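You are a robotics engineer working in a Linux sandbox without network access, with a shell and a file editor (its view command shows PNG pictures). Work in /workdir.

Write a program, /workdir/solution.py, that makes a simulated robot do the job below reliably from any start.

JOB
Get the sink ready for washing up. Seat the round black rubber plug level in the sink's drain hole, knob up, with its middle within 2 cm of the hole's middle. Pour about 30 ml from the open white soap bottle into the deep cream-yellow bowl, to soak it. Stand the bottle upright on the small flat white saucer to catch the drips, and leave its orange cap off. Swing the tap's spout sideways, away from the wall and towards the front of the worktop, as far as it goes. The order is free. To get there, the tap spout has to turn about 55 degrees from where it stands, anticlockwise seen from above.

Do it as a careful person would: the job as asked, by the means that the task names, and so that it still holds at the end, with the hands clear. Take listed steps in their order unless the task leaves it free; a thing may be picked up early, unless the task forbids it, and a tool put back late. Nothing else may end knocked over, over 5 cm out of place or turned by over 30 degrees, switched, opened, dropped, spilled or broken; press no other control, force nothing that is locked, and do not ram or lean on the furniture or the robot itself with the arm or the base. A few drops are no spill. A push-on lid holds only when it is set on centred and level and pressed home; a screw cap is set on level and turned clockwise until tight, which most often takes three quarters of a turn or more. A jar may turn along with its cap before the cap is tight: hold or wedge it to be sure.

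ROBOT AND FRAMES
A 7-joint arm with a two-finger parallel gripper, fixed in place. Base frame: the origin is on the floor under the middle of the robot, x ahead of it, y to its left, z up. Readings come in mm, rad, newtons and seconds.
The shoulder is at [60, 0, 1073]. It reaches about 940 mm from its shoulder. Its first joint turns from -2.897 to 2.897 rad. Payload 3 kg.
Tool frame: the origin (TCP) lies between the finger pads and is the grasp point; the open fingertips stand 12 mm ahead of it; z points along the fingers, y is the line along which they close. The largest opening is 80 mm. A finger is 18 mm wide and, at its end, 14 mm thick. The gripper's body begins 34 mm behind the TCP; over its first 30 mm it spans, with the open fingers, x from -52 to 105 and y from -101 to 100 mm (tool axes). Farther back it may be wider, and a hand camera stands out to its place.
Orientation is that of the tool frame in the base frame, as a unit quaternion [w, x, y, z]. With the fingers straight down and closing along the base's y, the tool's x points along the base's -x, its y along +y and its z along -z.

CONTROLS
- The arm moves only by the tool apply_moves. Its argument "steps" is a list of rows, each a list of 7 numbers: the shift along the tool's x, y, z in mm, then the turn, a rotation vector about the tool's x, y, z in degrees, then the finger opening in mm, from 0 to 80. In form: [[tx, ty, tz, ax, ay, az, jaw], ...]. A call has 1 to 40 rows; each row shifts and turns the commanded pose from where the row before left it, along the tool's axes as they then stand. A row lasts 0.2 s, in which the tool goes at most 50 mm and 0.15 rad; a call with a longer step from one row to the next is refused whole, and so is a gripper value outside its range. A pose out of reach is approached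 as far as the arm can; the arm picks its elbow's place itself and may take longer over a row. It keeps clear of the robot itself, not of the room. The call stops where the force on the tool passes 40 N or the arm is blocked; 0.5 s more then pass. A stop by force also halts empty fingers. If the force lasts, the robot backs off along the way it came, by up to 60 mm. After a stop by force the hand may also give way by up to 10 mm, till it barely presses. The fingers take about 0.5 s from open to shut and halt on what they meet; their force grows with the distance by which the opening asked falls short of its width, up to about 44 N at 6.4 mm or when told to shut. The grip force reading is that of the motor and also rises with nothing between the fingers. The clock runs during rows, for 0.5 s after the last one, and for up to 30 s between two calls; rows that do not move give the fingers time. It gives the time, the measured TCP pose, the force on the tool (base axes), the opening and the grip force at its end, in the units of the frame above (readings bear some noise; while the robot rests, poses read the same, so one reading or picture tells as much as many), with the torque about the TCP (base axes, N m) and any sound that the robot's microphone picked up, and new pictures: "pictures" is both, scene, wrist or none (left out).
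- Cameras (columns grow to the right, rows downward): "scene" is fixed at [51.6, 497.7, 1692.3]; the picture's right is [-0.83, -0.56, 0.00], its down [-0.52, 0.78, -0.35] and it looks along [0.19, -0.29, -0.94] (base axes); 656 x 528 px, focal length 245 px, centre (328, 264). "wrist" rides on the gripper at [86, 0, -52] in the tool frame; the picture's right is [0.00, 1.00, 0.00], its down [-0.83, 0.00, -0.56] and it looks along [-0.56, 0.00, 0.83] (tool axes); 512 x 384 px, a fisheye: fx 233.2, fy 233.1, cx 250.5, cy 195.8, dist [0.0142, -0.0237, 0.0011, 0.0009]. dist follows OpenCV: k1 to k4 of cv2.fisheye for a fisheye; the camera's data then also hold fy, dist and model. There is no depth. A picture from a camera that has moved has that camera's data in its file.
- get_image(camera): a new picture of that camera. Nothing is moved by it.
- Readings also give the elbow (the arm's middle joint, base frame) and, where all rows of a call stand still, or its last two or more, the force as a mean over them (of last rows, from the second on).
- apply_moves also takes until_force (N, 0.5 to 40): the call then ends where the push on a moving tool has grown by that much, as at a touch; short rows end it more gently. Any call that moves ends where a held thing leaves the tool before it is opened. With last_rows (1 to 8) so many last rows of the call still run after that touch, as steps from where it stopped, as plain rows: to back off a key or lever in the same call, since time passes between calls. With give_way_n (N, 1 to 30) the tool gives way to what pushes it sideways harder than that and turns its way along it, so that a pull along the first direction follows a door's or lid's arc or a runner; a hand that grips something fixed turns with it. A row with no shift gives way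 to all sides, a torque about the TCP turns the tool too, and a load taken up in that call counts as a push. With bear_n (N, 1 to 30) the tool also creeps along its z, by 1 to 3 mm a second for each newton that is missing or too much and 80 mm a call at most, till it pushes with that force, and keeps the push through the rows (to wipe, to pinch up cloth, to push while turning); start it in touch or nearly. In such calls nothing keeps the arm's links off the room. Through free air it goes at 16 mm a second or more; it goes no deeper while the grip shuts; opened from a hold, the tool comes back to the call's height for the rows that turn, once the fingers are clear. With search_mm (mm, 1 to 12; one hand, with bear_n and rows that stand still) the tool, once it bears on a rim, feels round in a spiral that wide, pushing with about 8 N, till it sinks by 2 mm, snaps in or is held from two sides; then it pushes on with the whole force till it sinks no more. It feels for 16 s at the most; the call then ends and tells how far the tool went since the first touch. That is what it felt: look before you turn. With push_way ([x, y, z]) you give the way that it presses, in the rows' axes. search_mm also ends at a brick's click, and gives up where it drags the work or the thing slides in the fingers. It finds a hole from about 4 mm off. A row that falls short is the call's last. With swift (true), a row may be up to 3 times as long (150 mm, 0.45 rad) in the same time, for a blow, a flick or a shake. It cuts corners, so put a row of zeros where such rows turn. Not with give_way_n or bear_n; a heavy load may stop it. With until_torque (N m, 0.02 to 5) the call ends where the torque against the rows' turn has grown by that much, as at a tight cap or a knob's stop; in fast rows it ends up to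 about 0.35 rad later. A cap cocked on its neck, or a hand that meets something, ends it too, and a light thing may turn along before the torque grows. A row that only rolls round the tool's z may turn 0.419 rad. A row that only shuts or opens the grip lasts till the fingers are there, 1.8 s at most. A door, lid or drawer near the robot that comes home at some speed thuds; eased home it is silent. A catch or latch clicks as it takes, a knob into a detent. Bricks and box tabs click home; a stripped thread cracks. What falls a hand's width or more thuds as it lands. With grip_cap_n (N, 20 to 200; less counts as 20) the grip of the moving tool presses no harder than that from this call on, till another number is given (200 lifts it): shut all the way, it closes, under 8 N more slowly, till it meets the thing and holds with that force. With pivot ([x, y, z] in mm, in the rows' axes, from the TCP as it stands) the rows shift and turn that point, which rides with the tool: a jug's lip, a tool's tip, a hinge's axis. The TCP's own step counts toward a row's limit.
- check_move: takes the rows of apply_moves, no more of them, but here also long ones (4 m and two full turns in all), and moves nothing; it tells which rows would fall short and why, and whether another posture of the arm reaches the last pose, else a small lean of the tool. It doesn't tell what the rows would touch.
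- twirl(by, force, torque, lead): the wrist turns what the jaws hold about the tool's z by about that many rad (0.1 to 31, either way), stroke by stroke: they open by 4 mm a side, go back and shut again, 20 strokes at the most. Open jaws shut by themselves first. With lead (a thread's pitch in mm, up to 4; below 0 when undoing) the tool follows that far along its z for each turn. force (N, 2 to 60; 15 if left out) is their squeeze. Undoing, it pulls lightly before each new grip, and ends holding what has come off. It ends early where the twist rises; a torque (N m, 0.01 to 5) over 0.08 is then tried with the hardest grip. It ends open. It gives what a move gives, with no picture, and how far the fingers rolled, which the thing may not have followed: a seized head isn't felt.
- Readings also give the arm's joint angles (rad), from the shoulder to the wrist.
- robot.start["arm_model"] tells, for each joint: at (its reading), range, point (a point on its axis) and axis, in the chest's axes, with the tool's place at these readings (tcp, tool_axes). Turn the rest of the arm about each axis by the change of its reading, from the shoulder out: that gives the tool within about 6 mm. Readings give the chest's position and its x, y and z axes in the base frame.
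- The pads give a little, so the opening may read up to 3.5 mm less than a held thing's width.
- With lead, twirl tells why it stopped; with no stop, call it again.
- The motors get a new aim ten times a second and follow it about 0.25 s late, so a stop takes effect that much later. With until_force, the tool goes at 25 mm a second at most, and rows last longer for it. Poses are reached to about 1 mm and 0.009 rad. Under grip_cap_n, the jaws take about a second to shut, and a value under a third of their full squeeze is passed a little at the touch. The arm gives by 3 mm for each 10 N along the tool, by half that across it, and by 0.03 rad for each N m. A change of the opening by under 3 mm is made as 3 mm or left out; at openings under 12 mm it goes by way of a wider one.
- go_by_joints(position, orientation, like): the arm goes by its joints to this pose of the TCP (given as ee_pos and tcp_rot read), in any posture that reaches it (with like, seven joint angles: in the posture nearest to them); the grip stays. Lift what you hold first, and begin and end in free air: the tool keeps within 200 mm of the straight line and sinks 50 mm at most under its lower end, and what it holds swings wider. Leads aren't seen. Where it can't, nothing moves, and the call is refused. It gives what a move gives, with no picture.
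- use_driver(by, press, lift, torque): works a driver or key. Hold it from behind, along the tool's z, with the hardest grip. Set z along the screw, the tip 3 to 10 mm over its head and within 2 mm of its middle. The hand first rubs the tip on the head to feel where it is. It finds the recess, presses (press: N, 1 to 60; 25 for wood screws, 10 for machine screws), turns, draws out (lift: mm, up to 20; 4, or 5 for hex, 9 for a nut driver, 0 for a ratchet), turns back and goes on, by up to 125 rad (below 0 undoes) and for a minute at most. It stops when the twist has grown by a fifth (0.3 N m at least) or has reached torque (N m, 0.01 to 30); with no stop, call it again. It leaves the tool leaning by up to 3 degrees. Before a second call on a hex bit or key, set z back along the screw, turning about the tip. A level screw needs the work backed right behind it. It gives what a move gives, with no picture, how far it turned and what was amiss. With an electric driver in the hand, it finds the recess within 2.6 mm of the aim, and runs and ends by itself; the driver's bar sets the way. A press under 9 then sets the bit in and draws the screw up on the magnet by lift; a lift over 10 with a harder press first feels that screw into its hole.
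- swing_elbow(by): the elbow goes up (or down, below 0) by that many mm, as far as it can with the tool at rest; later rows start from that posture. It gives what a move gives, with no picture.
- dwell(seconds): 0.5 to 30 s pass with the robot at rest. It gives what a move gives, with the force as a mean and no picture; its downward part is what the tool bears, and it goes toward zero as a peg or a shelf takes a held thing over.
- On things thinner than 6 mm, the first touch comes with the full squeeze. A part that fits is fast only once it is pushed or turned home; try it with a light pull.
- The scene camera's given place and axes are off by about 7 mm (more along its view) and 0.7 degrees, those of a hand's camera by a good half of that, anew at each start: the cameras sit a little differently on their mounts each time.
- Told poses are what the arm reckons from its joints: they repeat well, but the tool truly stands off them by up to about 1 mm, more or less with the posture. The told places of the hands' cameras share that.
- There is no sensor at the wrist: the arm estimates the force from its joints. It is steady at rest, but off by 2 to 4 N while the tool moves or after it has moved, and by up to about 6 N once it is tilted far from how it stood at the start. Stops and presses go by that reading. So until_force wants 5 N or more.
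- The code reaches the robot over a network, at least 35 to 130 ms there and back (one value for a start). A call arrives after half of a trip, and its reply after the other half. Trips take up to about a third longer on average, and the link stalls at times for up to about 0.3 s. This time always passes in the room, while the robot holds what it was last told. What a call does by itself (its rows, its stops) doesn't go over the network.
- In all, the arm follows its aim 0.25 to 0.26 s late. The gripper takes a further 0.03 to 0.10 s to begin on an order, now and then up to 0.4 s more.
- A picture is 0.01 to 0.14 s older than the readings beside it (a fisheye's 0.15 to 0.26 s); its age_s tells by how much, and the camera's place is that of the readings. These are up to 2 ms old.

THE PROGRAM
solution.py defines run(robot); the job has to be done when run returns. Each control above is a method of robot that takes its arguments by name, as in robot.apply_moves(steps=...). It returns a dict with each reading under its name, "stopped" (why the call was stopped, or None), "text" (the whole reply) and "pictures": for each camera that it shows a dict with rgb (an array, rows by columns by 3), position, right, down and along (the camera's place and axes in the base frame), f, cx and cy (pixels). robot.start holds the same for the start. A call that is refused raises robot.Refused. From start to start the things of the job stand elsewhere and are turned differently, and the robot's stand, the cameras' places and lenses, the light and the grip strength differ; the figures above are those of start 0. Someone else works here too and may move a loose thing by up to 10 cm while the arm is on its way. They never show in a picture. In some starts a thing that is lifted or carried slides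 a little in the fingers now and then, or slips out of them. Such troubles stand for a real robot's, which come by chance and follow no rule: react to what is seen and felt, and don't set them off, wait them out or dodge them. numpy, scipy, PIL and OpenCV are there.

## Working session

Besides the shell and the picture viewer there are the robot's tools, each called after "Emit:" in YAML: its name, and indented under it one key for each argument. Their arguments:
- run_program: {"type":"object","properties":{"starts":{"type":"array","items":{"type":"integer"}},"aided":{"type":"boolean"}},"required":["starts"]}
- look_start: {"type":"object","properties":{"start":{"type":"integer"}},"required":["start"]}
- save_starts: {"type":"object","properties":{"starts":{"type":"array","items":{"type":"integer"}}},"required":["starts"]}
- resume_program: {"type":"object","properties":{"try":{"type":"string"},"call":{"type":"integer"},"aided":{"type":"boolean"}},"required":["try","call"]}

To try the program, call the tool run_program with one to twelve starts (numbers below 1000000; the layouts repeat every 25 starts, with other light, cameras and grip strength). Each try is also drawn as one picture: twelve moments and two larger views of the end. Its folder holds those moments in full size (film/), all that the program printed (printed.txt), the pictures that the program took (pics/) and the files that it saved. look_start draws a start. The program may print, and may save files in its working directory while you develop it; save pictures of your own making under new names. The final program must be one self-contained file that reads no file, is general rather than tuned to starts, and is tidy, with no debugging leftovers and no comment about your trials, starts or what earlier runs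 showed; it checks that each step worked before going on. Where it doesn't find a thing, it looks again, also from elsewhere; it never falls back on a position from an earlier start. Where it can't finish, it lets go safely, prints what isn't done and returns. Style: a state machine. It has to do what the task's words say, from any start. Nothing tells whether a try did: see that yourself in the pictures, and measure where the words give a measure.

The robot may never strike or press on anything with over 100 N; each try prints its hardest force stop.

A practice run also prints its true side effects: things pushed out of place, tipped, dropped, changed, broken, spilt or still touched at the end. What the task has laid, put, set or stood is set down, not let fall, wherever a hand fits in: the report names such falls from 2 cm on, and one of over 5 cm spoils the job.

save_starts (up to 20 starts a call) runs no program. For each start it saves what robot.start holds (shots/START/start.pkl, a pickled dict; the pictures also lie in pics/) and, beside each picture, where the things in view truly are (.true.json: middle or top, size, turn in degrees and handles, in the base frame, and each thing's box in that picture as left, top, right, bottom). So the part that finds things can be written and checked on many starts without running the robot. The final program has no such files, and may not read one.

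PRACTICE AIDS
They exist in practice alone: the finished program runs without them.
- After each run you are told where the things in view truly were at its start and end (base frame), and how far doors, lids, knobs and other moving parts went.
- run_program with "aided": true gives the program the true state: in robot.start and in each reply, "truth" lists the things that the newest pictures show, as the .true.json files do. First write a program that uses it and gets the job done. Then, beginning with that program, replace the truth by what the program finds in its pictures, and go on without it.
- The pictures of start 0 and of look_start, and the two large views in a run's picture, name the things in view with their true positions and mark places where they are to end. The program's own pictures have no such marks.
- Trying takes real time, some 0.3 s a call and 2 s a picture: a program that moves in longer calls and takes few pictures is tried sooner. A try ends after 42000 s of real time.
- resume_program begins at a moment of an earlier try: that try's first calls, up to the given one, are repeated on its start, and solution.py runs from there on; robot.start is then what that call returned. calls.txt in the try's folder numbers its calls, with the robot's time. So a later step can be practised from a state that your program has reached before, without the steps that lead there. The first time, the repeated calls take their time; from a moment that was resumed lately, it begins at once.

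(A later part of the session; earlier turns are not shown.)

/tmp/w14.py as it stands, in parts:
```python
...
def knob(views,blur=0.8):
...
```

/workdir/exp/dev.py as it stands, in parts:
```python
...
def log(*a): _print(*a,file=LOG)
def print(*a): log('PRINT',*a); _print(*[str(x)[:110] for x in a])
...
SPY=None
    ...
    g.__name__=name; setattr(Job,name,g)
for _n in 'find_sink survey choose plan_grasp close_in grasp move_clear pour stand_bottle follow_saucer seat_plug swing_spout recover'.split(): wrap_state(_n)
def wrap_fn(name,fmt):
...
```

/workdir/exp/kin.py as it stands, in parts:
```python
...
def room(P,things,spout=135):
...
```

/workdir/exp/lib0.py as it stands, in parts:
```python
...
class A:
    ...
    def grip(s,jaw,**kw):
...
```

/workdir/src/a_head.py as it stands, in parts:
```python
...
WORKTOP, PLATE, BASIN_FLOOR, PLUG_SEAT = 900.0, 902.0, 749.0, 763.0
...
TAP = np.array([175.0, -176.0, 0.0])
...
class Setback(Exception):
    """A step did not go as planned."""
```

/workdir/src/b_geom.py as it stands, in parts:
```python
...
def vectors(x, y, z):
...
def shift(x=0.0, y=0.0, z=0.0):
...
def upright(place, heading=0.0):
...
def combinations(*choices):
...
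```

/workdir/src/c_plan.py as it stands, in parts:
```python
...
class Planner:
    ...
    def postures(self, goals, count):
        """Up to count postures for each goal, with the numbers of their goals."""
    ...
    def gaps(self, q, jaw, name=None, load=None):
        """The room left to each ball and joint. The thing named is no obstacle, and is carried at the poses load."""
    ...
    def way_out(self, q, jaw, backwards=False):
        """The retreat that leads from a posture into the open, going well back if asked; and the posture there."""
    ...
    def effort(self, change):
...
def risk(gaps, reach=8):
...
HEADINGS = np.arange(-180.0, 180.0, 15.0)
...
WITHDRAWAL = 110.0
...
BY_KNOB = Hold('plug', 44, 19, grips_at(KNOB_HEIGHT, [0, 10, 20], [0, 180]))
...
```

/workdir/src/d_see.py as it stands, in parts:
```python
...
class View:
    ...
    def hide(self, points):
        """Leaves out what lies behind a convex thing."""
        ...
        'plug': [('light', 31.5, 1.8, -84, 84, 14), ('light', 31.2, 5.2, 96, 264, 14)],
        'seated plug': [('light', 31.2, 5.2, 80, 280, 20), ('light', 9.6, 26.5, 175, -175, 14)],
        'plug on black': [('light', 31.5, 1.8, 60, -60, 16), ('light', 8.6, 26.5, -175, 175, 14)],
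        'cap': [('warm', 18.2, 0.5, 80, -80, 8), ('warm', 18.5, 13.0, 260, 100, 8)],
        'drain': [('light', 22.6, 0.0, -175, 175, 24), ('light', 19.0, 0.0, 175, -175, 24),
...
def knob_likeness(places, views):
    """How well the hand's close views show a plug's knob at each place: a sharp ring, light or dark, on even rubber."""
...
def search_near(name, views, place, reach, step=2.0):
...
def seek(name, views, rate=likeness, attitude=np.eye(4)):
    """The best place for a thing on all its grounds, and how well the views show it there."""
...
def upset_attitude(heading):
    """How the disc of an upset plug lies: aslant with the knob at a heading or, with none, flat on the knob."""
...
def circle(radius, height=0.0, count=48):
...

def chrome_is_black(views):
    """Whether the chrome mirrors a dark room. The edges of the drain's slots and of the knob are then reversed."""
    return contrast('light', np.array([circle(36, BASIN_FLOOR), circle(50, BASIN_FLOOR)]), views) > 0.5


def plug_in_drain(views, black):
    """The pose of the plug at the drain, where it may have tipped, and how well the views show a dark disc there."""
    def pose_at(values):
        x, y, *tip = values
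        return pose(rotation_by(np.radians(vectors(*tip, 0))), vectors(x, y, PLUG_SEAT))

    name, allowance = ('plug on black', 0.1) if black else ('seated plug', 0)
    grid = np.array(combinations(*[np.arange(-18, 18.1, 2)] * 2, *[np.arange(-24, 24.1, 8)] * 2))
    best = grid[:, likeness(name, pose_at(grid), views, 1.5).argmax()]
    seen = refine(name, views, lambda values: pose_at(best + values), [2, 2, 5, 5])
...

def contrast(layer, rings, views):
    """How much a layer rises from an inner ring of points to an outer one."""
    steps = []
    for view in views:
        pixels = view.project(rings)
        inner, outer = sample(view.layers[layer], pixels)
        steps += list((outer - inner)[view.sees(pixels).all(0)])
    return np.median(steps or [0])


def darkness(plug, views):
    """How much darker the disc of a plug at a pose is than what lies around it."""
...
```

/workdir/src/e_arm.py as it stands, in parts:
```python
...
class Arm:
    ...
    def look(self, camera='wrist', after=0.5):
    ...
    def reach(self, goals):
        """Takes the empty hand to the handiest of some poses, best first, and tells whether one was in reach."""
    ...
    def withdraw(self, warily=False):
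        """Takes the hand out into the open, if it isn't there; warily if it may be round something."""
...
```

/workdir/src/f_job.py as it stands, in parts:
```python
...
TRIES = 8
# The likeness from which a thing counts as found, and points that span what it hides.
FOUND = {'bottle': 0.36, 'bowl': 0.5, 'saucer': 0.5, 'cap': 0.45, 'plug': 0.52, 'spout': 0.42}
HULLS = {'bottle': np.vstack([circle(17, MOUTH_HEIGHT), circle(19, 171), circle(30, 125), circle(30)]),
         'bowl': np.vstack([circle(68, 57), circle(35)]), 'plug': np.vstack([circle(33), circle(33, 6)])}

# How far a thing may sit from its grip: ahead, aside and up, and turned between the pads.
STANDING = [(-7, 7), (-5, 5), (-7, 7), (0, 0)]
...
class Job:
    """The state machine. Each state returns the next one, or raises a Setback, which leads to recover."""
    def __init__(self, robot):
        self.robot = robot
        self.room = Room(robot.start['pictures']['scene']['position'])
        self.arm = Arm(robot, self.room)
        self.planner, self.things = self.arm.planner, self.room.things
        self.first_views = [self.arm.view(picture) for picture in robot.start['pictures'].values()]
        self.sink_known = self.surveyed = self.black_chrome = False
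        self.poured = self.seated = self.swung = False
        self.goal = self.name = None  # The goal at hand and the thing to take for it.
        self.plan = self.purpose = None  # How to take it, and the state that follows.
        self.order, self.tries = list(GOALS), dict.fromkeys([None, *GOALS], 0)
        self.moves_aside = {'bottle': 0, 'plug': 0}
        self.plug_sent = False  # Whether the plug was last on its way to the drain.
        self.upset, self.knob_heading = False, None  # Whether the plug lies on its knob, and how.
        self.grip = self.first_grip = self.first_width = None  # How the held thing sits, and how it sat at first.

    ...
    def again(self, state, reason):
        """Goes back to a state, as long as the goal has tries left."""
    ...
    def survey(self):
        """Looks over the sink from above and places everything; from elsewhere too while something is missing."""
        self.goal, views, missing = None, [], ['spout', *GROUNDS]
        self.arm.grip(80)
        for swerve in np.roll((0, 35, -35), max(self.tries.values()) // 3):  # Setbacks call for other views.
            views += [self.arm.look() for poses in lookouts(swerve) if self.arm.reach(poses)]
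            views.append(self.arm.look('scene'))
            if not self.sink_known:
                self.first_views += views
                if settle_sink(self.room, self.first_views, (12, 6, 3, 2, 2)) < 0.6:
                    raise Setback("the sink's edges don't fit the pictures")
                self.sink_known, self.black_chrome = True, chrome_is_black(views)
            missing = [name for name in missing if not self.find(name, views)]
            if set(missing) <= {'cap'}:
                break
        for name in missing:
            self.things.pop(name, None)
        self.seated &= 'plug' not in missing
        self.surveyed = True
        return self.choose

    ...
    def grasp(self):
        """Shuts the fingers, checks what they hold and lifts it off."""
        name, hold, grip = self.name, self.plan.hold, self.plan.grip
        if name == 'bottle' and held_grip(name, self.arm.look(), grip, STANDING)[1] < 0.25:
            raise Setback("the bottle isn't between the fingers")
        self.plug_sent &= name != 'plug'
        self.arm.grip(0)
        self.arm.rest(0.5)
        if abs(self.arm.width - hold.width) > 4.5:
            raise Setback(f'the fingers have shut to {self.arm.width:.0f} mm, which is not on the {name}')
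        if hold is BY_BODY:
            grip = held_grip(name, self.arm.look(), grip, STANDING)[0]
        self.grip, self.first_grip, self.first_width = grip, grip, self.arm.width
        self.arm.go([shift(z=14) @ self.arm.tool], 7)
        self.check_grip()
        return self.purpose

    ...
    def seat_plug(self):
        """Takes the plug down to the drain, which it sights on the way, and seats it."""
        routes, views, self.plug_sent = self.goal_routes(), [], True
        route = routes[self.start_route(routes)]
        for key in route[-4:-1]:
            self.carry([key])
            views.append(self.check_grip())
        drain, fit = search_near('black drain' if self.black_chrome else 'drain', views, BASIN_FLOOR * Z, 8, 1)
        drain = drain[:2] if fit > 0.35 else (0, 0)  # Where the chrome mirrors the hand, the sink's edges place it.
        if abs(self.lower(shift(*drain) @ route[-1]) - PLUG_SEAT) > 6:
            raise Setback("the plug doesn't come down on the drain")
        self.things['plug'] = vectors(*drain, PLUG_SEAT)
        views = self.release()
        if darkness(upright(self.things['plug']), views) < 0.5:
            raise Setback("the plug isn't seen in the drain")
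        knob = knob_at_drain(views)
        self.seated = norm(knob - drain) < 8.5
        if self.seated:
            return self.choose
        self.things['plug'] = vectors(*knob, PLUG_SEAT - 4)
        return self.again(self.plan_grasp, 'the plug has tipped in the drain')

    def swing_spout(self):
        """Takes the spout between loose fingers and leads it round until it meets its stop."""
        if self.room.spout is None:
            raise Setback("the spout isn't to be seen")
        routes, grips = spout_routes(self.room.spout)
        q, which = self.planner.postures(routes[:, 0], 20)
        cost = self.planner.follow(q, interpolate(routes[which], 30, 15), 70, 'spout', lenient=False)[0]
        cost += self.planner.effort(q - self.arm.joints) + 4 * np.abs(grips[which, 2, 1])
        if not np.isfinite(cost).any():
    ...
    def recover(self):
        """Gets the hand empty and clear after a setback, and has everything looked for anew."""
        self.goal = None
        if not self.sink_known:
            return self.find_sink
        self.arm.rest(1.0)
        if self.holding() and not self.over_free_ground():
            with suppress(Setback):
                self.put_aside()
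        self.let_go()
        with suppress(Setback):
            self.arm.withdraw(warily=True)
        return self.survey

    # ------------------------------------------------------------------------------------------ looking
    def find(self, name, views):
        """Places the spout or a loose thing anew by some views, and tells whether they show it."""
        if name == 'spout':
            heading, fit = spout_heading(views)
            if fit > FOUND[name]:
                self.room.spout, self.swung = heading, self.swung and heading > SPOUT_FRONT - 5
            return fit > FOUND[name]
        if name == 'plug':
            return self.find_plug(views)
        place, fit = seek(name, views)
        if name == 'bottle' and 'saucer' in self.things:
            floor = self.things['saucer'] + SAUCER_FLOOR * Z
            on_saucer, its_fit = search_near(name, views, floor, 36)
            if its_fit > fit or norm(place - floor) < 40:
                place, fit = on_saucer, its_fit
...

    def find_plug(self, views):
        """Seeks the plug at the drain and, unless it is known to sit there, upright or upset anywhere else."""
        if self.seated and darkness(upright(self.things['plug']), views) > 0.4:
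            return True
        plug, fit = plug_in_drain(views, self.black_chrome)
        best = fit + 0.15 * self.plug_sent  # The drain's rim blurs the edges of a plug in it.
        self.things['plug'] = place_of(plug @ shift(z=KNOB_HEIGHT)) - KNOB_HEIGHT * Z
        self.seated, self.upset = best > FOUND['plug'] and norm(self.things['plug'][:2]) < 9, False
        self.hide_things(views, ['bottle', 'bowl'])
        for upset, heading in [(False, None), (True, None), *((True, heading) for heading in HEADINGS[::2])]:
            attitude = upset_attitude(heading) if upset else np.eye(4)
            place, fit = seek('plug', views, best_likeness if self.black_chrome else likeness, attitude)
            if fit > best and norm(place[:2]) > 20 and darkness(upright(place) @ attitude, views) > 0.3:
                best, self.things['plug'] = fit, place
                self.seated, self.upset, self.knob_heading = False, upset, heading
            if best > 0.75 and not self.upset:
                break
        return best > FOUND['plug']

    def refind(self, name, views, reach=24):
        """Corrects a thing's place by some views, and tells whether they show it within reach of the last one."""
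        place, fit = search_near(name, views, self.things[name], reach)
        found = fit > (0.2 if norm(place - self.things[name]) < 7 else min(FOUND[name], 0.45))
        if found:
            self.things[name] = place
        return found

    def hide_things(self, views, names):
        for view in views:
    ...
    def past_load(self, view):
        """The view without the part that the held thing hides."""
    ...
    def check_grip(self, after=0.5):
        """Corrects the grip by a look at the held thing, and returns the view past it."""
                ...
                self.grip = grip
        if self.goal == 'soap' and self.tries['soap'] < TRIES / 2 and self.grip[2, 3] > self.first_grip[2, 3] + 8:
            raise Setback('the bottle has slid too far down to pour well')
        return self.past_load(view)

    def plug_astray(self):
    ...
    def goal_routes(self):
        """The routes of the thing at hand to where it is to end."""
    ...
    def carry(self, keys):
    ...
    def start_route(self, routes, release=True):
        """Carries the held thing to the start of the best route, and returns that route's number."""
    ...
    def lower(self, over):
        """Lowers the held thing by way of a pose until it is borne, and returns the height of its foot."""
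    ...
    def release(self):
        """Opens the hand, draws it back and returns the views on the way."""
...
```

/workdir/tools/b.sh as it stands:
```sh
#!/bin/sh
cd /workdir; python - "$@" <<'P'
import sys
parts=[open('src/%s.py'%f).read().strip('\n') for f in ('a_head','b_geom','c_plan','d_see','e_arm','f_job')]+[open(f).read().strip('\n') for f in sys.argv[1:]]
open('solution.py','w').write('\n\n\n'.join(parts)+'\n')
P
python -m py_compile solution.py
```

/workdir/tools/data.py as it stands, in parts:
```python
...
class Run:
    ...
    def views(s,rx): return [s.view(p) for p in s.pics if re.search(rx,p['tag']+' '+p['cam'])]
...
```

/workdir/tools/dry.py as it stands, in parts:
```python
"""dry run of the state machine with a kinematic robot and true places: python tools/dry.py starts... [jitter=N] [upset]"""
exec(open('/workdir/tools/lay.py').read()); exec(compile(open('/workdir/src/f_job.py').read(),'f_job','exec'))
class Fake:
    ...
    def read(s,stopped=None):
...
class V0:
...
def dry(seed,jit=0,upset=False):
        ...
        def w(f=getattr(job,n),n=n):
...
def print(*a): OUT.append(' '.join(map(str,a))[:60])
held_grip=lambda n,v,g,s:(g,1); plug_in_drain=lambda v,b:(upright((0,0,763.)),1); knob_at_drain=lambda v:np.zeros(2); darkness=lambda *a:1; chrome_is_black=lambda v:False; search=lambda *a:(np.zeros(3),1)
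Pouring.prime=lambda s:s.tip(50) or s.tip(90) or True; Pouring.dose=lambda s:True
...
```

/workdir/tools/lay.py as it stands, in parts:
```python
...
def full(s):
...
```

```bash
cd /workdir && cp -r src src_D && python - <<'P'
import re
p='src/d_see.py'; s=open(p).read()
s=s.replace("""        'seated plug': [('light', 31.2, 5.2, 80, 280, 20), ('light', 9.6, 26.5, 175, -175, 14)],
        'plug on black': [('light', 31.5, 1.8, 60, -60, 16), ('light', 8.6, 26.5, -175, 175, 14)],
""","")
a=s.index('def chrome_is_black'); b=s.index('def contrast')
s=s[:a]+'''def chrome_is_black(views):
    """Whether the chrome mirrors a dark room, so that the drain and the tap look as black as the plug."""
    return contrast('light', np.array([circle(36, BASIN_FLOOR), circle(50, BASIN_FLOOR)]), views) > 0.5


def plug_at_drain(views):
    """The place under the knob of a plug on or half off the drain, and how well close views show that knob."""
    x, y = combinations(*[np.arange(-45, 46)] * 2)
    places = vectors(x, y, np.interp(np.hypot(x, y), [8, 45], [PLUG_SEAT, BASIN_FLOOR]))
    scores = knob_likeness(places, views)
    return places[scores.argmax()], scores.max()


'''+s[b:]
open(p,'w').write(s)

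p='src/f_job.py'; s=open(p).read()
s=s.replace("'cap': 0.45, 'plug': 0.52, 'spout': 0.42}","'cap': 0.45, 'plug': 0.52, 'knob': 0.4, 'spout': 0.42}")
s=s.replace("""'plug': np.vstack([circle(33), circle(33, 6)])}
""","""'plug': np.vstack([circle(33), circle(33, 6)])}
ROUND_FITTINGS = [circle(41, BASIN_FLOOR), TAP + np.vstack([circle(28, PLATE), circle(28, 975)])]
""")
s=s.replace("""        self.plug_sent = False  # Whether the plug was last on its way to the drain.
""","""        self.drain = np.zeros(2)
        self.plug_taken = self.at_drain = False  # Whether the plug was ever in the hand, and last seen at the drain.
""")
s=s.replace("""        self.plug_sent &= name != 'plug'
""","""        if name == 'plug':
            self.plug_taken, self.at_drain = True, False
""")
a=s.index("        routes, views, self.plug_sent = self.goal_routes(), [], True"); b=s.index("    def swing_spout")
s=s[:a]+'''        routes, views = self.goal_routes(), []
        route = routes[self.start_route(routes)]
        for key in route[-4:-1]:
            self.carry([key])
            views.append(self.check_grip())
        drain, fit = search_near('black drain' if self.black_chrome else 'drain', views, BASIN_FLOOR * Z, 8, 1)
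        if fit > 0.35:  # Where the chrome mirrors the hand, the sink's edges place the drain.
            self.drain = drain[:2]
        if abs(self.lower(shift(*self.drain) @ route[-1]) - PLUG_SEAT) > 6:
            raise Setback("the plug doesn't come down on the drain")
        self.things['plug'] = vectors(*self.drain, PLUG_SEAT)
        if not self.sight_plug(self.release()):
            raise Setback("the plug isn't seen in the drain")
        return self.choose if self.seated else self.again(self.plan_grasp, 'the plug has tipped in the drain')

    def inspect_drain(self):
        """Looks into the drain from close by, for a plug that was lost on its way."""
        grasps = upright(PLUG_SEAT * Z, HEADINGS[::2]) @ BY_KNOB.grips[:, None]
        self.arm.grip(80)
        if self.arm.reach(grasps.reshape(-1, 4, 4) @ shift(z=-WITHDRAWAL)):
            self.sight_plug([self.arm.look()])
        return self.survey

'''+s[b:]
s=s.replace('''        """Gets the hand empty and clear after a setback, and has everything looked for anew."""
        self.goal = None
''','''        """Gets the hand empty and clear after a setback, and has everything looked for anew."""
        self.goal, plug_lost = None, self.goal == 'plug' and self.plug_taken
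''')
s=s.replace('''            self.arm.withdraw(warily=True)
        return self.survey
''','''            self.arm.withdraw(warily=True)
        return self.inspect_drain if plug_lost else self.survey
''')
a=s.index("    def find_plug"); b=s.index("    def refind")
s=s[:a]+'''    def find_plug(self, views):
        """Seeks the plug, upright or upset, unless it is still where it was seen at the drain."""
        if self.at_drain and darkness(upright(self.things['plug']), views) > 0.4:
            return True
        self.at_drain, self.seated, best = False, False, 0
        self.hide_things(views, ['bottle', 'bowl'])
        for view in views:
            for fitting in ROUND_FITTINGS if self.black_chrome else []:
                view.hide(fitting)
        for upset, heading in [(False, None), (True, None), *((True, heading) for heading in HEADINGS[::2])]:
            attitude = upset_attitude(heading) if upset else np.eye(4)
            place, fit = seek('plug', views, best_likeness if self.black_chrome else likeness, attitude)
            if fit > best and darkness(upright(place) @ attitude, views) > 0.3:
                best, self.things['plug'], self.upset, self.knob_heading = fit, place, upset, heading
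            if best > 0.75 and not self.upset:
                break
        return best > FOUND['plug']

    def sight_plug(self, views):
        """Places the plug by close views of the drain, and tells whether they show it there."""
        place, fit = plug_at_drain(views)
        self.at_drain = fit > FOUND['knob'] and darkness(upright(place), views) > 0.5
        self.seated = self.at_drain and norm(place[:2] - self.drain) < 8.5
        if self.at_drain:
            self.things['plug'], self.upset = place, False
        return self.at_drain

'''+s[b:]
s=s.replace("""        self.seated &= 'plug' not in missing
""","")
open(p,'w').write(s)

p='exp/dev.py'; s=open(p).read()
s=s.replace("seat_plug swing_spout recover'","seat_plug inspect_drain swing_spout recover'")
s=re.sub(r"wrap_fn\('knob_at_drain'.*\n","wrap_fn('plug_at_drain',lambda r,v:(r[0],'%.2f dark %.2f'%(r[1],darkness(upright(r[0]),v)),'true',SPY.place('plug'),SPY.T.get('sink plug',{}).get('tilt')))\n",s)
s=re.sub(r"wrap_fn\('plug_in_drain'.*\n","",s)
open(p,'w').write(s)
p='tools/dry.py'; s=open(p).read()
s=s.replace("plug_in_drain=lambda v,b:(upright((0,0,763.)),1); knob_at_drain=lambda v:np.zeros(2);","plug_at_drain=lambda v:(vectors(0,0,763.),1);")
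open(p,'w').write(s)
P
grep -n "seat_plug" runs/035_start122/log.txt | head -40; sed -n '/STATE grasp plug/,/STATE recover/p' runs/035_start122/log.txt | head -50
```

```text
448:STATE seat_plug plug
449:264 seat_plug apply40 t 364.1 p [ -30.5 -263.9  941.4] z [ 18  -3 -98] F [ 1.2 -1.3  0.2] w 17.4 26.1   
450:265 seat_plug apply6 t 365.9 p [ -65.2 -239.8  941.3] z [ 13 -13 -98] F [ 0.8 -1.8 -0.4] w 17.3 26.4   
451:267 seat_plug get_i0 t 366.9 p [ -64.9 -240.   941.2] z [ 13 -13 -98] F [ 0.8 -1.8 -0.5] w 17.3 26.0  pic80 
452:268 seat_plug apply8 t 369.1 p [-65.5 -19.7 941.4] z [ 13 -13 -98] F [-0.4 -1.5 -1.1] w 17.2 25.8   
453:270 seat_plug get_i0 t 370.2 p [-65.5 -20.4 941.4] z [ 13 -13 -98] F [-0.4 -1.3 -1. ] w 17.2 26.1  pic81 
455:271 seat_plug apply3 t 371.4 p [-32.3   0.2 873.6] z [ 12 -12 -99] F [-0.5 -0.5  0. ] w 17.2 26.3   
456:273 seat_plug get_i0 t 372.5 p [-32.9   0.  873.5] z [ 12 -12 -99] F [-0.9 -0.6  0. ] w 17.2 25.4  pic82 
458:274 seat_plug apply2 t 373.6 p [  0.3  -0.3 832.4] z [ 12 -12 -99] F [-1.4 -0.6 -0.2] w 17.2 26.5   
459:276 seat_plug get_i0 t 374.6 p [  0.4  -0.5 831.9] z [ 12 -12 -99] F [-1.1 -0.2 -0.1] w 17.2 26.3  pic83 
461:277 seat_plug apply2 t 375.7 p [  0.2   0.9 801. ] z [ 13 -13 -98] F [-2.3 -1.1  5.8] w 16.4 25.8   
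462:279 seat_plug get_i0 t 376.7 p [  0.2   1.  801. ] z [ 13 -13 -98] F [-2.1 -1.   5.8] w 16.4 26.1  pic84 
463:280 seat_plug apply1 t 377.6 p [  0.1   1.  800.8] z [ 12 -12 -99] F [-1.3  0.8  7.6] w 16.4 25.9   
464:281 seat_plug apply15 t 378.8 p [  0.3  -0.2 799.7] z [ 12 -12 -99] F [ 0.6 -0.6 -0.1] w 0.0 20.1   STOP stopped in row 3: the force on the tool changed by as much as was asked; the commanded pose now lies on the row's line, as far along as the tool got
466:CPU seat_plug 0.5
467:PRINT seat_plug: the plug doesn't come down on the drain
STATE grasp plug
259 grasp apply2 t 352.2 p [  76.1 -334.6  926.6] z [ -3  18 -98] F [ 0.1 -1.1 -0.7] w 19.5 25.8   
261 grasp apply2 t 354.2 p [  76.1 -334.9  940.4] z [ -3  18 -98] F [-0.4 -1.3 -3.3] w 19.5 25.6   
263 grasp get_i0 t 355.3 p [  76.1 -334.8  940.2] z [ -3  18 -98] F [-0.3 -1.4 -3.3] w 19.5 26.1  pic79 
CPU grasp 0.0
STATE seat_plug plug
264 seat_plug apply40 t 364.1 p [ -30.5 -263.9  941.4] z [ 18  -3 -98] F [ 1.2 -1.3  0.2] w 17.4 26.1   
265 seat_plug apply6 t 365.9 p [ -65.2 -239.8  941.3] z [ 13 -13 -98] F [ 0.8 -1.8 -0.4] w 17.3 26.4   
267 seat_plug get_i0 t 366.9 p [ -64.9 -240.   941.2] z [ 13 -13 -98] F [ 0.8 -1.8 -0.5] w 17.3 26.0  pic80 
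268 seat_plug apply8 t 369.1 p [-65.5 -19.7 941.4] z [ 13 -13 -98] F [-0.4 -1.5 -1.1] w 17.2 25.8   
270 seat_plug get_i0 t 370.2 p [-65.5 -20.4 941.4] z [ 13 -13 -98] F [-0.4 -1.3 -1. ] w 17.2 26.1  pic81 
   held_grip plug [-4.1  0.6 -6.9] piv -0.0 0.33
271 seat_plug apply3 t 371.4 p [-32.3   0.2 873.6] z [ 12 -12 -99] F [-0.5 -0.5  0. ] w 17.2 26.3   
273 seat_plug get_i0 t 372.5 p [-32.9   0.  873.5] z [ 12 -12 -99] F [-0.9 -0.6  0. ] w 17.2 25.4  pic82 
   held_grip plug [-2.7  1.2 -7.4] piv -0.0 0.33
274 seat_plug apply2 t 373.6 p [  0.3  -0.3 832.4] z [ 12 -12 -99] F [-1.4 -0.6 -0.2] w 17.2 26.5   
276 seat_plug get_i0 t 374.6 p [  0.4  -0.5 831.9] z [ 12 -12 -99] F [-1.1 -0.2 -0.1] w 17.2 26.3  pic83 
   search black drain 3 [  2.    0.9 749. ] 0.34 true None
277 seat_plug apply2 t 375.7 p [  0.2   0.9 801. ] z [ 13 -13 -98] F [-2.3 -1.1  5.8] w 16.4 25.8   
279 seat_plug get_i0 t 376.7 p [  0.2   1.  801. ] z [ 13 -13 -98] F [-2.1 -1.   5.8] w 16.4 26.1  pic84 
280 seat_plug apply1 t 377.6 p [  0.1   1.  800.8] z [ 12 -12 -99] F [-1.3  0.8  7.6] w 16.4 25.9   
281 seat_plug apply15 t 378.8 p [  0.3  -0.2 799.7] z [ 12 -12 -99] F [ 0.6 -0.6 -0.1] w 0.0 20.1   STOP stopped in row 3: the force on the tool changed by as much as was asked; the commanded pose now lies on the row's line, as far along as the tool got
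TOUCH plug 775.7 true [-13.1   9.4 744. ]
CPU seat_plug 0.5
PRINT seat_plug: the plug doesn't come down on the drain
STATE recover plug
STATE grasp plug
431 grasp apply2 t 753.3 p [-10.2 -16.3 778.2] z [  5 -50 -87] F [ 0.1 -0.5  1.7] w 0.0 18.4   
CPU grasp 0.0
PRINT grasp: the fingers have shut to 0 mm, which is not on the plug
STATE recover plug
```

```bash
cd /workdir && python - <<'P'
p='src/f_job.py'; s=open(p).read()
s=s.replace("""        if self.goal == 'soap' and self.tries['soap'] < TRIES / 2 and self.grip[2, 3] > self.first_grip[2, 3] + 8:
            raise Setback('the bottle has slid too far down to pour well')
        return self.past_load(view)
""","""        if self.tries[self.goal] < TRIES / 2 and self.has_slid():
            raise Setback(f'the {self.name} has slid down in the fingers')
        return self.past_load(view)

    def has_slid(self):
        \"\"\"Whether the bottle hangs too low to pour well, or the plug by the tip of its knob, where it tilts.\"\"\"
        if self.goal == 'plug':
            return self.purpose == self.seat_plug and self.arm.width < self.first_width - 1.2
        return self.goal == 'soap' and self.grip[2, 3] > self.first_grip[2, 3] + 8
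""")
open(p,'w').write(s)
P
cat > exp/x_insp.py <<'P'
OFF=[]
_lower2=Job.lower
def lower2(self,over):
    if OFF and self.name=='plug' and over[2,3]<800:
        d=OFF.pop(); log('OFFSET',d); _lower2(self,shift(*d)@over); raise Setback('forced')
    return _lower2(self,over)
Job.lower=lower2
def before(job):
    job.order=['plug']; rng=np.random.default_rng(int(abs(job.robot.start['pictures']['scene']['position'][0])*10))
    for r in rng.permutation([9,22,35,50])[:2]:
        a=rng.uniform(0,6.28); OFF.append((r*np.cos(a),r*np.sin(a)))
    ch=job.choose; first=[1]
    def choose():
        if first:
            first.pop(); job.order=['plug']
            for k in range(1): job.inspect_drain()
        return ch()
    job.choose=choose
P
tools/b.sh exp/dev.py exp/x_insp.py && export OMP_NUM_THREADS=1 OPENBLAS_NUM_THREADS=1 && python tools/dry.py 0 7
cat > tools/t_insp.py <<'P'
exec(open('/workdir/tools/lay.py').read())
for s in range(25):
  out=[]
  for sp in (135,190):
    R=full(s); R.room.spout=sp; P=R.planner
    g=(upright(PLUG_SEAT * Z, HEADINGS[::2]) @ BY_KNOB.grips[:, None]).reshape(-1,4,4)@shift(z=-WITHDRAWAL)
    t=time.process_time(); q,w=P.postures(g,25); c=risk(P.gaps(q,80),16)+P.effort(q-np.array(R.start['joint angles']))+.2*w
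    k=c.argmin(); out+=[w[k],round(c[k],1),round(P.gaps(q[k:k+1],80)[0,:-7].min()),P.way_out(q[k],80)[0],round(time.process_time()-t,1),'|']
  print(s,*out)
P
python tools/t_insp.py
```

```text
0 BODY 14 KNOB 24 | {'joints': (56, 'survey'), 'rows': (15, 'seat_plug')} far -170 t 150 cpu 15 | All done.
7 BODY 14 KNOB 12 | {'joints': (46, 'swing_spout'), 'rows': (19, 'seat_plug')} far -199 t 128 cpu 13 | All done.
0 29 15.5 24 [  0. 280. 100.] 0.4 | 1 1.2 72 [  0. 280. 100.] 0.4 |
1 29 15.6 24 [  0. 280. 100.] 0.4 | 1 1.2 72 [  0. 280. 100.] 0.4 |
2 28 15.4 24 [  0. 280. 100.] 0.4 | 1 1.3 72 [  0. 280. 100.] 0.4 |
3 28 15.2 24 [  0. 280. 100.] 0.4 | 0 1.3 63 [  0. 280. 100.] 0.4 |
4 29 15.7 24 [ 55. 200.   0.] 0.4 | 1 1.3 72 [ 55. 200.   0.] 0.4 |
5 29 15.7 24 [  0. 280. 100.] 0.4 | 1 1.3 72 [  0. 280. 100.] 0.4 |
6 29 15.5 24 [  0. 280. 100.] 0.4 | 1 1.3 72 [  0. 280. 100.] 0.4 |
7 28 15.1 24 [  0. 280. 100.] 0.4 | 0 1.3 63 [  0. 280. 100.] 0.4 |
8 28 15.2 24 [ 55. 200.   0.] 0.4 | 0 1.4 63 [  0. 280. 100.] 0.4 |
9 28 15.3 24 [  0. 280. 100.] 0.4 | 0 1.3 63 [  0. 280. 100.] 0.4 |
10 29 15.6 24 [  0. 280. 100.] 0.4 | 1 1.2 72 [  0. 280. 100.] 0.4 |
11 28 15.4 24 [  0. 280. 100.] 0.4 | 0 1.4 63 [  0. 280. 100.] 0.4 |
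12 29 15.7 24 [  0. 280. 100.] 0.4 | 1 1.3 72 [ 55. 200.   0.] 0.4 |
13 29 15.6 24 [ 55. 200.   0.] 0.4 | 1 1.3 72 [ 55. 200.   0.] 0.4 |
14 29 15.5 24 [  0. 280. 100.] 0.4 | 0 1.3 63 [  0. 280. 100.] 0.4 |
15 28 15.2 24 [ 55. 200.   0.] 0.4 | 0 1.4 63 [  0. 280. 100.] 0.4 |
16 28 15.2 24 [  0. 280. 100.] 0.4 | 0 1.3 63 [  0. 280. 100.] 0.4 |
17 29 15.6 24 [ 55. 200.   0.] 0.4 | 1 1.2 72 [ 55. 200.   0.] 0.4 |
18 29 15.7 24 [ 55. 200.   0.] 0.4 | 1 1.2 72 [  0. 280. 100.] 0.4 |
19 29 15.7 24 [  0. 280. 100.] 0.4 | 1 1.3 72 [  0. 280. 100.] 0.4 |
20 28 15.7 24 [  0. 280. 100.] 0.4 | 1 1.4 72 [  0. 280. 100.] 0.4 |
21 29 15.5 24 [  0. 280. 100.] 0.4 | 1 1.3 72 [  0. 280. 100.] 0.4 |
22 29 15.6 24 [ 55. 200.   0.] 0.4 | 1 1.2 72 [  0. 280. 100.] 0.4 |
23 29 15.7 24 [  0. 280. 100.] 0.4 | 0 1.4 63 [  0. 280. 100.] 0.4 |
24 29 15.6 24 [ 55. 200.   0.] 0.4 | 1 1.3 72 [  0. 280. 100.] 0.4 |
```

Emit:
run_program:
  starts: [122,35,102,224,3,108,117,121]
  aided: true

```text
start 122: the program ran to its end; ended at 469 s after 293 calls; force stops 0; side effects: none; picture: runs/036_start122/film.png
truly, at the start (base frame, mm): sink plug middle [515.0, 426.0, 915.0], turned 43.0 degrees; kitchen sink bowl top [223.0, 608.0, 749.0], turned -135.0 degrees; dish soap bottle middle [587.0, 492.0, 996.0], turned 38.0 degrees; yellow cereal bowl middle [505.0, 146.0, 932.0], turned -130.0 degrees; saucer middle [800.0, -34.0, 912.0], turned -180.0 degrees; tap spout middle [395.0, 608.0, 1085.0], turned to 20.0 degrees (shut -10.0, open 75.0)
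truly, at the end (base frame, mm): sink plug middle [224.0, 608.0, 776.0], turned -36.0 degrees; kitchen sink bowl top [223.0, 608.0, 749.0], turned -135.0 degrees; dish soap bottle middle [587.0, 492.0, 996.0], turned 38.0 degrees; yellow cereal bowl middle [505.0, 146.0, 932.0], turned -130.0 degrees; saucer middle [800.0, -34.0, 912.0], turned -180.0 degrees; tap spout middle [395.0, 608.0, 1085.0], turned to 20.0 degrees (shut -10.0, open 75.0); kitchen tap lever middle [465.0, 537.0, 1000.0], turned to -0.0 degrees (shut 0.0, open 28.0); lid middle [679.0, 354.0, 910.0], turned -135.0 degrees
truly, parts that move: tap spout turns from -10 (shut) to 75 (open) degrees: 20 at the start, 20 to 20 on the way, 20 at the end; kitchen tap lever turns from 0 (shut) to 28 (open) degrees: -0 at the start, -0 to -0 on the way, -0 at the end
Once more: the plug has been moved.
seat_plug: forced
seat_plug: forced
All done.

start 35: the program ran to its end; ended at 205 s after 113 calls; force stops 0; side effects: none; picture: runs/036_start35/film.png
truly, at the start (base frame, mm): sink plug middle [284.0, 414.0, 915.0], turned 125.0 degrees; kitchen sink bowl top [153.0, 679.0, 749.0], turned -135.0 degrees; dish soap bottle middle [542.0, 508.0, 996.0], turned 103.0 degrees; yellow cereal bowl middle [458.0, 317.0, 932.0], turned -63.0 degrees; saucer middle [591.0, 52.0, 912.0], turned -26.0 degrees; tap spout middle [324.0, 678.0, 1085.0], turned to 20.0 degrees (shut -10.0, open 75.0)
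truly, at the end (base frame, mm): sink plug middle [171.0, 694.0, 771.0], turned 141.0 degrees; kitchen sink bowl top [153.0, 679.0, 749.0], turned -135.0 degrees; dish soap bottle middle [542.0, 508.0, 996.0], turned 103.0 degrees; yellow cereal bowl middle [458.0, 317.0, 932.0], turned -63.0 degrees; saucer middle [591.0, 52.0, 912.0], turned -26.0 degrees; tap spout middle [324.0, 678.0, 1085.0], turned to 20.0 degrees (shut -10.0, open 75.0); kitchen tap lever middle [395.0, 607.0, 1000.0], turned to -0.0 degrees (shut 0.0, open 28.0); lid middle [608.0, 424.0, 910.0], turned -135.0 degrees
truly, parts that move: tap spout turns from -10 (shut) to 75 (open) degrees: 20 at the start, 20 to 20 on the way, 20 at the end; kitchen tap lever turns from 0 (shut) to 28 (open) degrees: -0 at the start, -0 to -0 on the way, -0 at the end; sink cupboard door turns from 0 (shut) to 95 (open) degrees: 0 at the start, 0 to 0 on the way, 0 at the end; kettle lid turns from 0 (shut) to 80 (open) degrees: -0 at the start, -0 to -0 on the way, -0 at the end
seat_plug: forced
Not done: seating the plug

start 102: the program ran to its end; ended at 449 s after 250 calls; force stops 0; side effects: none; picture: runs/036_start102/film.png
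truly, at the start (base frame, mm): sink plug middle [432.0, 532.0, 915.0], turned 61.0 degrees; kitchen sink bowl top [223.0, 679.0, 749.0], turned -135.0 degrees; dish soap bottle middle [573.0, 521.0, 996.0], turned 51.0 degrees; yellow cereal bowl middle [431.0, 303.0, 932.0], turned 162.0 degrees; saucer middle [669.0, 33.0, 912.0], turned 152.0 degrees; tap spout middle [395.0, 678.0, 1085.0], turned to 20.0 degrees (shut -10.0, open 75.0)
truly, at the end (base frame, mm): sink plug middle [219.0, 703.0, 771.0], turned -29.0 degrees; kitchen sink bowl top [223.0, 679.0, 749.0], turned -135.0 degrees; dish soap bottle middle [573.0, 521.0, 996.0], turned 51.0 degrees; yellow cereal bowl middle [431.0, 303.0, 932.0], turned 162.0 degrees; saucer middle [669.0, 33.0, 912.0], turned 152.0 degrees; tap spout middle [395.0, 678.0, 1085.0], turned to 20.0 degrees (shut -10.0, open 75.0); kitchen tap lever middle [465.0, 607.0, 1000.0], turned to -0.0 degrees (shut 0.0, open 28.0); lid middle [679.0, 424.0, 910.0], turned -135.0 degrees
truly, parts that move: tap spout turns from -10 (shut) to 75 (open) degrees: 20 at the start, 20 to 20 on the way, 20 at the end; kitchen tap lever turns from 0 (shut) to 28 (open) degrees: -0 at the start, -0 to -0 on the way, -0 at the end
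seat_plug: forced
seat_plug: forced
Not done: seating the plug

start 224: the program ran to its end; ended at 119 s after 69 calls; force stops 0; side effects: none; picture: runs/036_start224/film.png
truly, at the start (base frame, mm): sink plug middle [407.0, 307.0, 915.0], turned 176.0 degrees; kitchen sink bowl top [223.0, 608.0, 749.0], turned -135.0 degrees; dish soap bottle middle [585.0, 453.0, 996.0], turned -120.0 degrees; yellow cereal bowl middle [576.0, 274.0, 932.0], turned -124.0 degrees; saucer middle [733.0, -123.0, 912.0], turned 147.0 degrees; tap spout middle [395.0, 608.0, 1085.0], turned to 20.0 degrees (shut -10.0, open 75.0)
truly, at the end (base frame, mm): sink plug middle [271.0, 629.0, 763.0], turned -169.0 degrees; kitchen sink bowl top [223.0, 608.0, 749.0], turned -135.0 degrees; dish soap bottle middle [585.0, 453.0, 996.0], turned -120.0 degrees; yellow cereal bowl middle [576.0, 274.0, 932.0], turned -124.0 degrees; saucer middle [733.0, -123.0, 912.0], turned 147.0 degrees; tap spout middle [395.0, 608.0, 1085.0], turned to 19.5 degrees (shut -10.0, open 75.0); kitchen tap lever middle [465.0, 537.0, 1000.0], turned to -0.0 degrees (shut 0.0, open 28.0)
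truly, parts that move: tap spout turns from -10 (shut) to 75 (open) degrees: 20 at the start, 19.5 to 20.1 on the way, 19.5 at the end; kitchen tap lever turns from 0 (shut) to 28 (open) degrees: -0 at the start, -0 to -0 on the way, -0 at the end
seat_plug: forced
inspect_drain: no free way for the arm
survey: no free way for the arm
survey: no free way for the arm
survey: no free way for the arm
survey: no free way for the arm
survey: no free way for the arm
survey: no free way for the arm
survey: no free way for the arm
Not done: seating the plug

start 3: the program ran to its end; ended at 782 s after 353 calls; force stops 0; side effects: none; picture: runs/036_start3/film.png
truly, at the start (base frame, mm): sink plug middle [559.0, -175.0, 915.0], turned -135.0 degrees; kitchen sink bowl top [638.0, 122.0, 749.0], turned -180.0 degrees; dish soap bottle middle [693.0, -360.0, 996.0], turned -51.0 degrees; yellow cereal bowl middle [550.0, -370.0, 932.0], turned 180.0 degrees; saucer middle [516.0, -793.0, 912.0], turned -122.0 degrees; tap spout middle [759.0, 1.0, 1085.0], turned to 20.0 degrees (shut -10.0, open 75.0)
truly, at the end (base frame, mm): sink plug middle [663.0, 78.0, 763.0], turned -143.0 degrees; kitchen sink bowl top [638.0, 122.0, 749.0], turned -180.0 degrees; dish soap bottle middle [693.0, -360.0, 996.0], turned -51.0 degrees; yellow cereal bowl middle [550.0, -370.0, 932.0], turned 180.0 degrees; saucer middle [516.0, -793.0, 912.0], turned -122.0 degrees; tap spout middle [760.0, 1.0, 1085.0], turned to 19.1 degrees (shut -10.0, open 75.0); kitchen tap lever middle [758.0, -100.0, 1000.0], turned to -0.0 degrees (shut 0.0, open 28.0); lid middle [780.0, -380.0, 910.0], turned -180.0 degrees
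truly, parts that move: tap spout turns from -10 (shut) to 75 (open) degrees: 20 at the start, 19.1 to 20 on the way, 19.1 at the end; kitchen tap lever turns from 0 (shut) to 28 (open) degrees: -0 at the start, -0 to -0 on the way, -0 at the end; kettle lid turns from 0 (shut) to 80 (open) degrees: -0 at the start, -0 to -0 on the way, -0 at the end
seat_plug: forced
plan_grasp: no grasp of the plug is in reach
plan_grasp: no grasp of the plug is in reach
plan_grasp: no grasp of the plug is in reach
plan_grasp: no grasp of the plug is in reach
plan_grasp: no grasp of the plug is in reach
plan_grasp: no grasp of the plug is in reach
plan_grasp: no grasp of the plug is in reach
Not done: seating the plug

start 108: the program ran to its end; ended at 618 s after 293 calls; force stops 0; side effects: none; picture: runs/036_start108/film.png
truly, at the start (base frame, mm): sink plug middle [660.0, 424.0, 915.0], turned -76.0 degrees; kitchen sink bowl top [435.0, 537.0, 749.0], turned -135.0 degrees; dish soap bottle middle [759.0, 316.0, 996.0], turned -5.0 degrees; yellow cereal bowl middle [645.0, 231.0, 932.0], turned 48.0 degrees; saucer middle [831.0, -3.0, 912.0], turned 131.0 degrees; tap spout middle [607.0, 537.0, 1085.0], turned to 20.0 degrees (shut -10.0, open 75.0)
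truly, at the end (base frame, mm): sink plug middle [461.0, 533.0, 770.0], turned -76.0 degrees; kitchen sink bowl top [435.0, 537.0, 749.0], turned -135.0 degrees; dish soap bottle middle [759.0, 316.0, 996.0], turned -5.0 degrees; yellow cereal bowl middle [645.0, 231.0, 932.0], turned 48.0 degrees; saucer middle [831.0, -3.0, 912.0], turned 131.0 degrees; tap spout middle [607.0, 537.0, 1085.0], turned to 20.0 degrees (shut -10.0, open 75.0); kitchen tap lever middle [677.0, 466.0, 1000.0], turned to -0.0 degrees (shut 0.0, open 28.0); lid middle [891.0, 283.0, 910.0], turned -135.0 degrees
truly, parts that move: tap spout turns from -10 (shut) to 75 (open) degrees: 20 at the start, 20 to 20 on the way, 20 at the end; kitchen tap lever turns from 0 (shut) to 28 (open) degrees: -0 at the start, -0 to -0 on the way, -0 at the end; kettle lid turns from 0 (shut) to 80 (open) degrees: -0 at the start, -0 to -0 on the way, -0 at the end
seat_plug: forced
close_in: stopped in row 5: the force on the tool changed by as much as was asked; the commanded pose now lies
move_clear: no free way for the plug
plan_grasp: no grasp of the plug is in reach
plan_grasp: no grasp of the plug is in reach
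plan_grasp: no grasp of the plug is in reach
close_in: stopped in row 5: the force on the tool changed by as much as was asked; the commanded pose now lies
Not done: seating the plug

start 117: the program ran to its end; ended at 732 s after 393 calls; force stops 0; side effects: none; picture: runs/036_start117/film.png
truly, at the start (base frame, mm): sink plug middle [537.0, 161.0, 915.0], turned 173.0 degrees; kitchen sink bowl top [588.0, 472.0, 749.0], turned -180.0 degrees; dish soap bottle middle [662.0, 117.0, 996.0], turned 30.0 degrees; yellow cereal bowl middle [524.0, -6.0, 932.0], turned 96.0 degrees; saucer middle [517.0, -386.0, 912.0], turned -26.0 degrees; tap spout middle [709.0, 351.0, 1085.0], turned to 20.0 degrees (shut -10.0, open 75.0)
truly, at the end (base frame, mm): sink plug middle [587.0, 472.0, 777.0], turned 132.0 degrees; kitchen sink bowl top [588.0, 472.0, 749.0], turned -180.0 degrees; dish soap bottle middle [662.0, 117.0, 996.0], turned 30.0 degrees; yellow cereal bowl middle [524.0, -6.0, 932.0], turned 96.0 degrees; saucer middle [517.0, -386.0, 912.0], turned -26.0 degrees; tap spout middle [709.0, 351.0, 1085.0], turned to 20.0 degrees (shut -10.0, open 75.0); kitchen tap lever middle [708.0, 250.0, 1000.0], turned to -0.0 degrees (shut 0.0, open 28.0); lid middle [730.0, -30.0, 910.0], turned -180.0 degrees
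truly, parts that move: tap spout turns from -10 (shut) to 75 (open) degrees: 20 at the start, 20 to 20 on the way, 20 at the end; kitchen tap lever turns from 0 (shut) to 28 (open) degrees: -0 at the start, -0 to -0 on the way, -0 at the end; dishwasher program dial turns from 0 (shut) to 240 (open) degrees: 0 at the start, 0 to 0 on the way, 0 at the end
Once more: the plug has been moved.
seat_plug: forced
close_in: stopped in row 5: the force on the tool changed by as much as was asked; the commanded pose now lies
seat_plug: forced
seat_plug: stopped in row 15: the held thing left the tool; the commanded pose is now the measured one
seat_plug: the plug isn't seen in the drain
All done.

start 121: the program ran to its end; ended at 559 s after 311 calls; force stops 0; side effects: none; picture: runs/036_start121/film.png
truly, at the start (base frame, mm): sink plug middle [376.0, 280.0, 915.0], turned 129.0 degrees; kitchen sink bowl top [223.0, 608.0, 749.0], turned -135.0 degrees; dish soap bottle middle [584.0, 413.0, 996.0], turned 130.0 degrees; yellow cereal bowl middle [496.0, 154.0, 932.0], turned 139.0 degrees; saucer middle [762.0, -44.0, 912.0], turned 99.0 degrees; tap spout middle [395.0, 608.0, 1085.0], turned to 20.0 degrees (shut -10.0, open 75.0)
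truly, at the end (base frame, mm): sink plug middle [222.0, 609.0, 776.0], turned 62.0 degrees; kitchen sink bowl top [223.0, 608.0, 749.0], turned -135.0 degrees; dish soap bottle middle [584.0, 413.0, 996.0], turned 130.0 degrees; yellow cereal bowl middle [496.0, 154.0, 932.0], turned 139.0 degrees; saucer middle [762.0, -44.0, 912.0], turned 99.0 degrees; tap spout middle [395.0, 608.0, 1085.0], turned to 20.0 degrees (shut -10.0, open 75.0); kitchen tap lever middle [465.0, 537.0, 1000.0], turned to -0.0 degrees (shut 0.0, open 28.0); lid middle [679.0, 354.0, 910.0], turned -135.0 degrees
truly, parts that move: tap spout turns from -10 (shut) to 75 (open) degrees: 20 at the start, 20 to 20 on the way, 20 at the end; kitchen tap lever turns from 0 (shut) to 28 (open) degrees: -0 at the start, -0 to -0 on the way, -0 at the end
seat_plug: forced
grasp: the fingers have shut to 40 mm, which is not on the plug
seat_plug: forced
All done.
```

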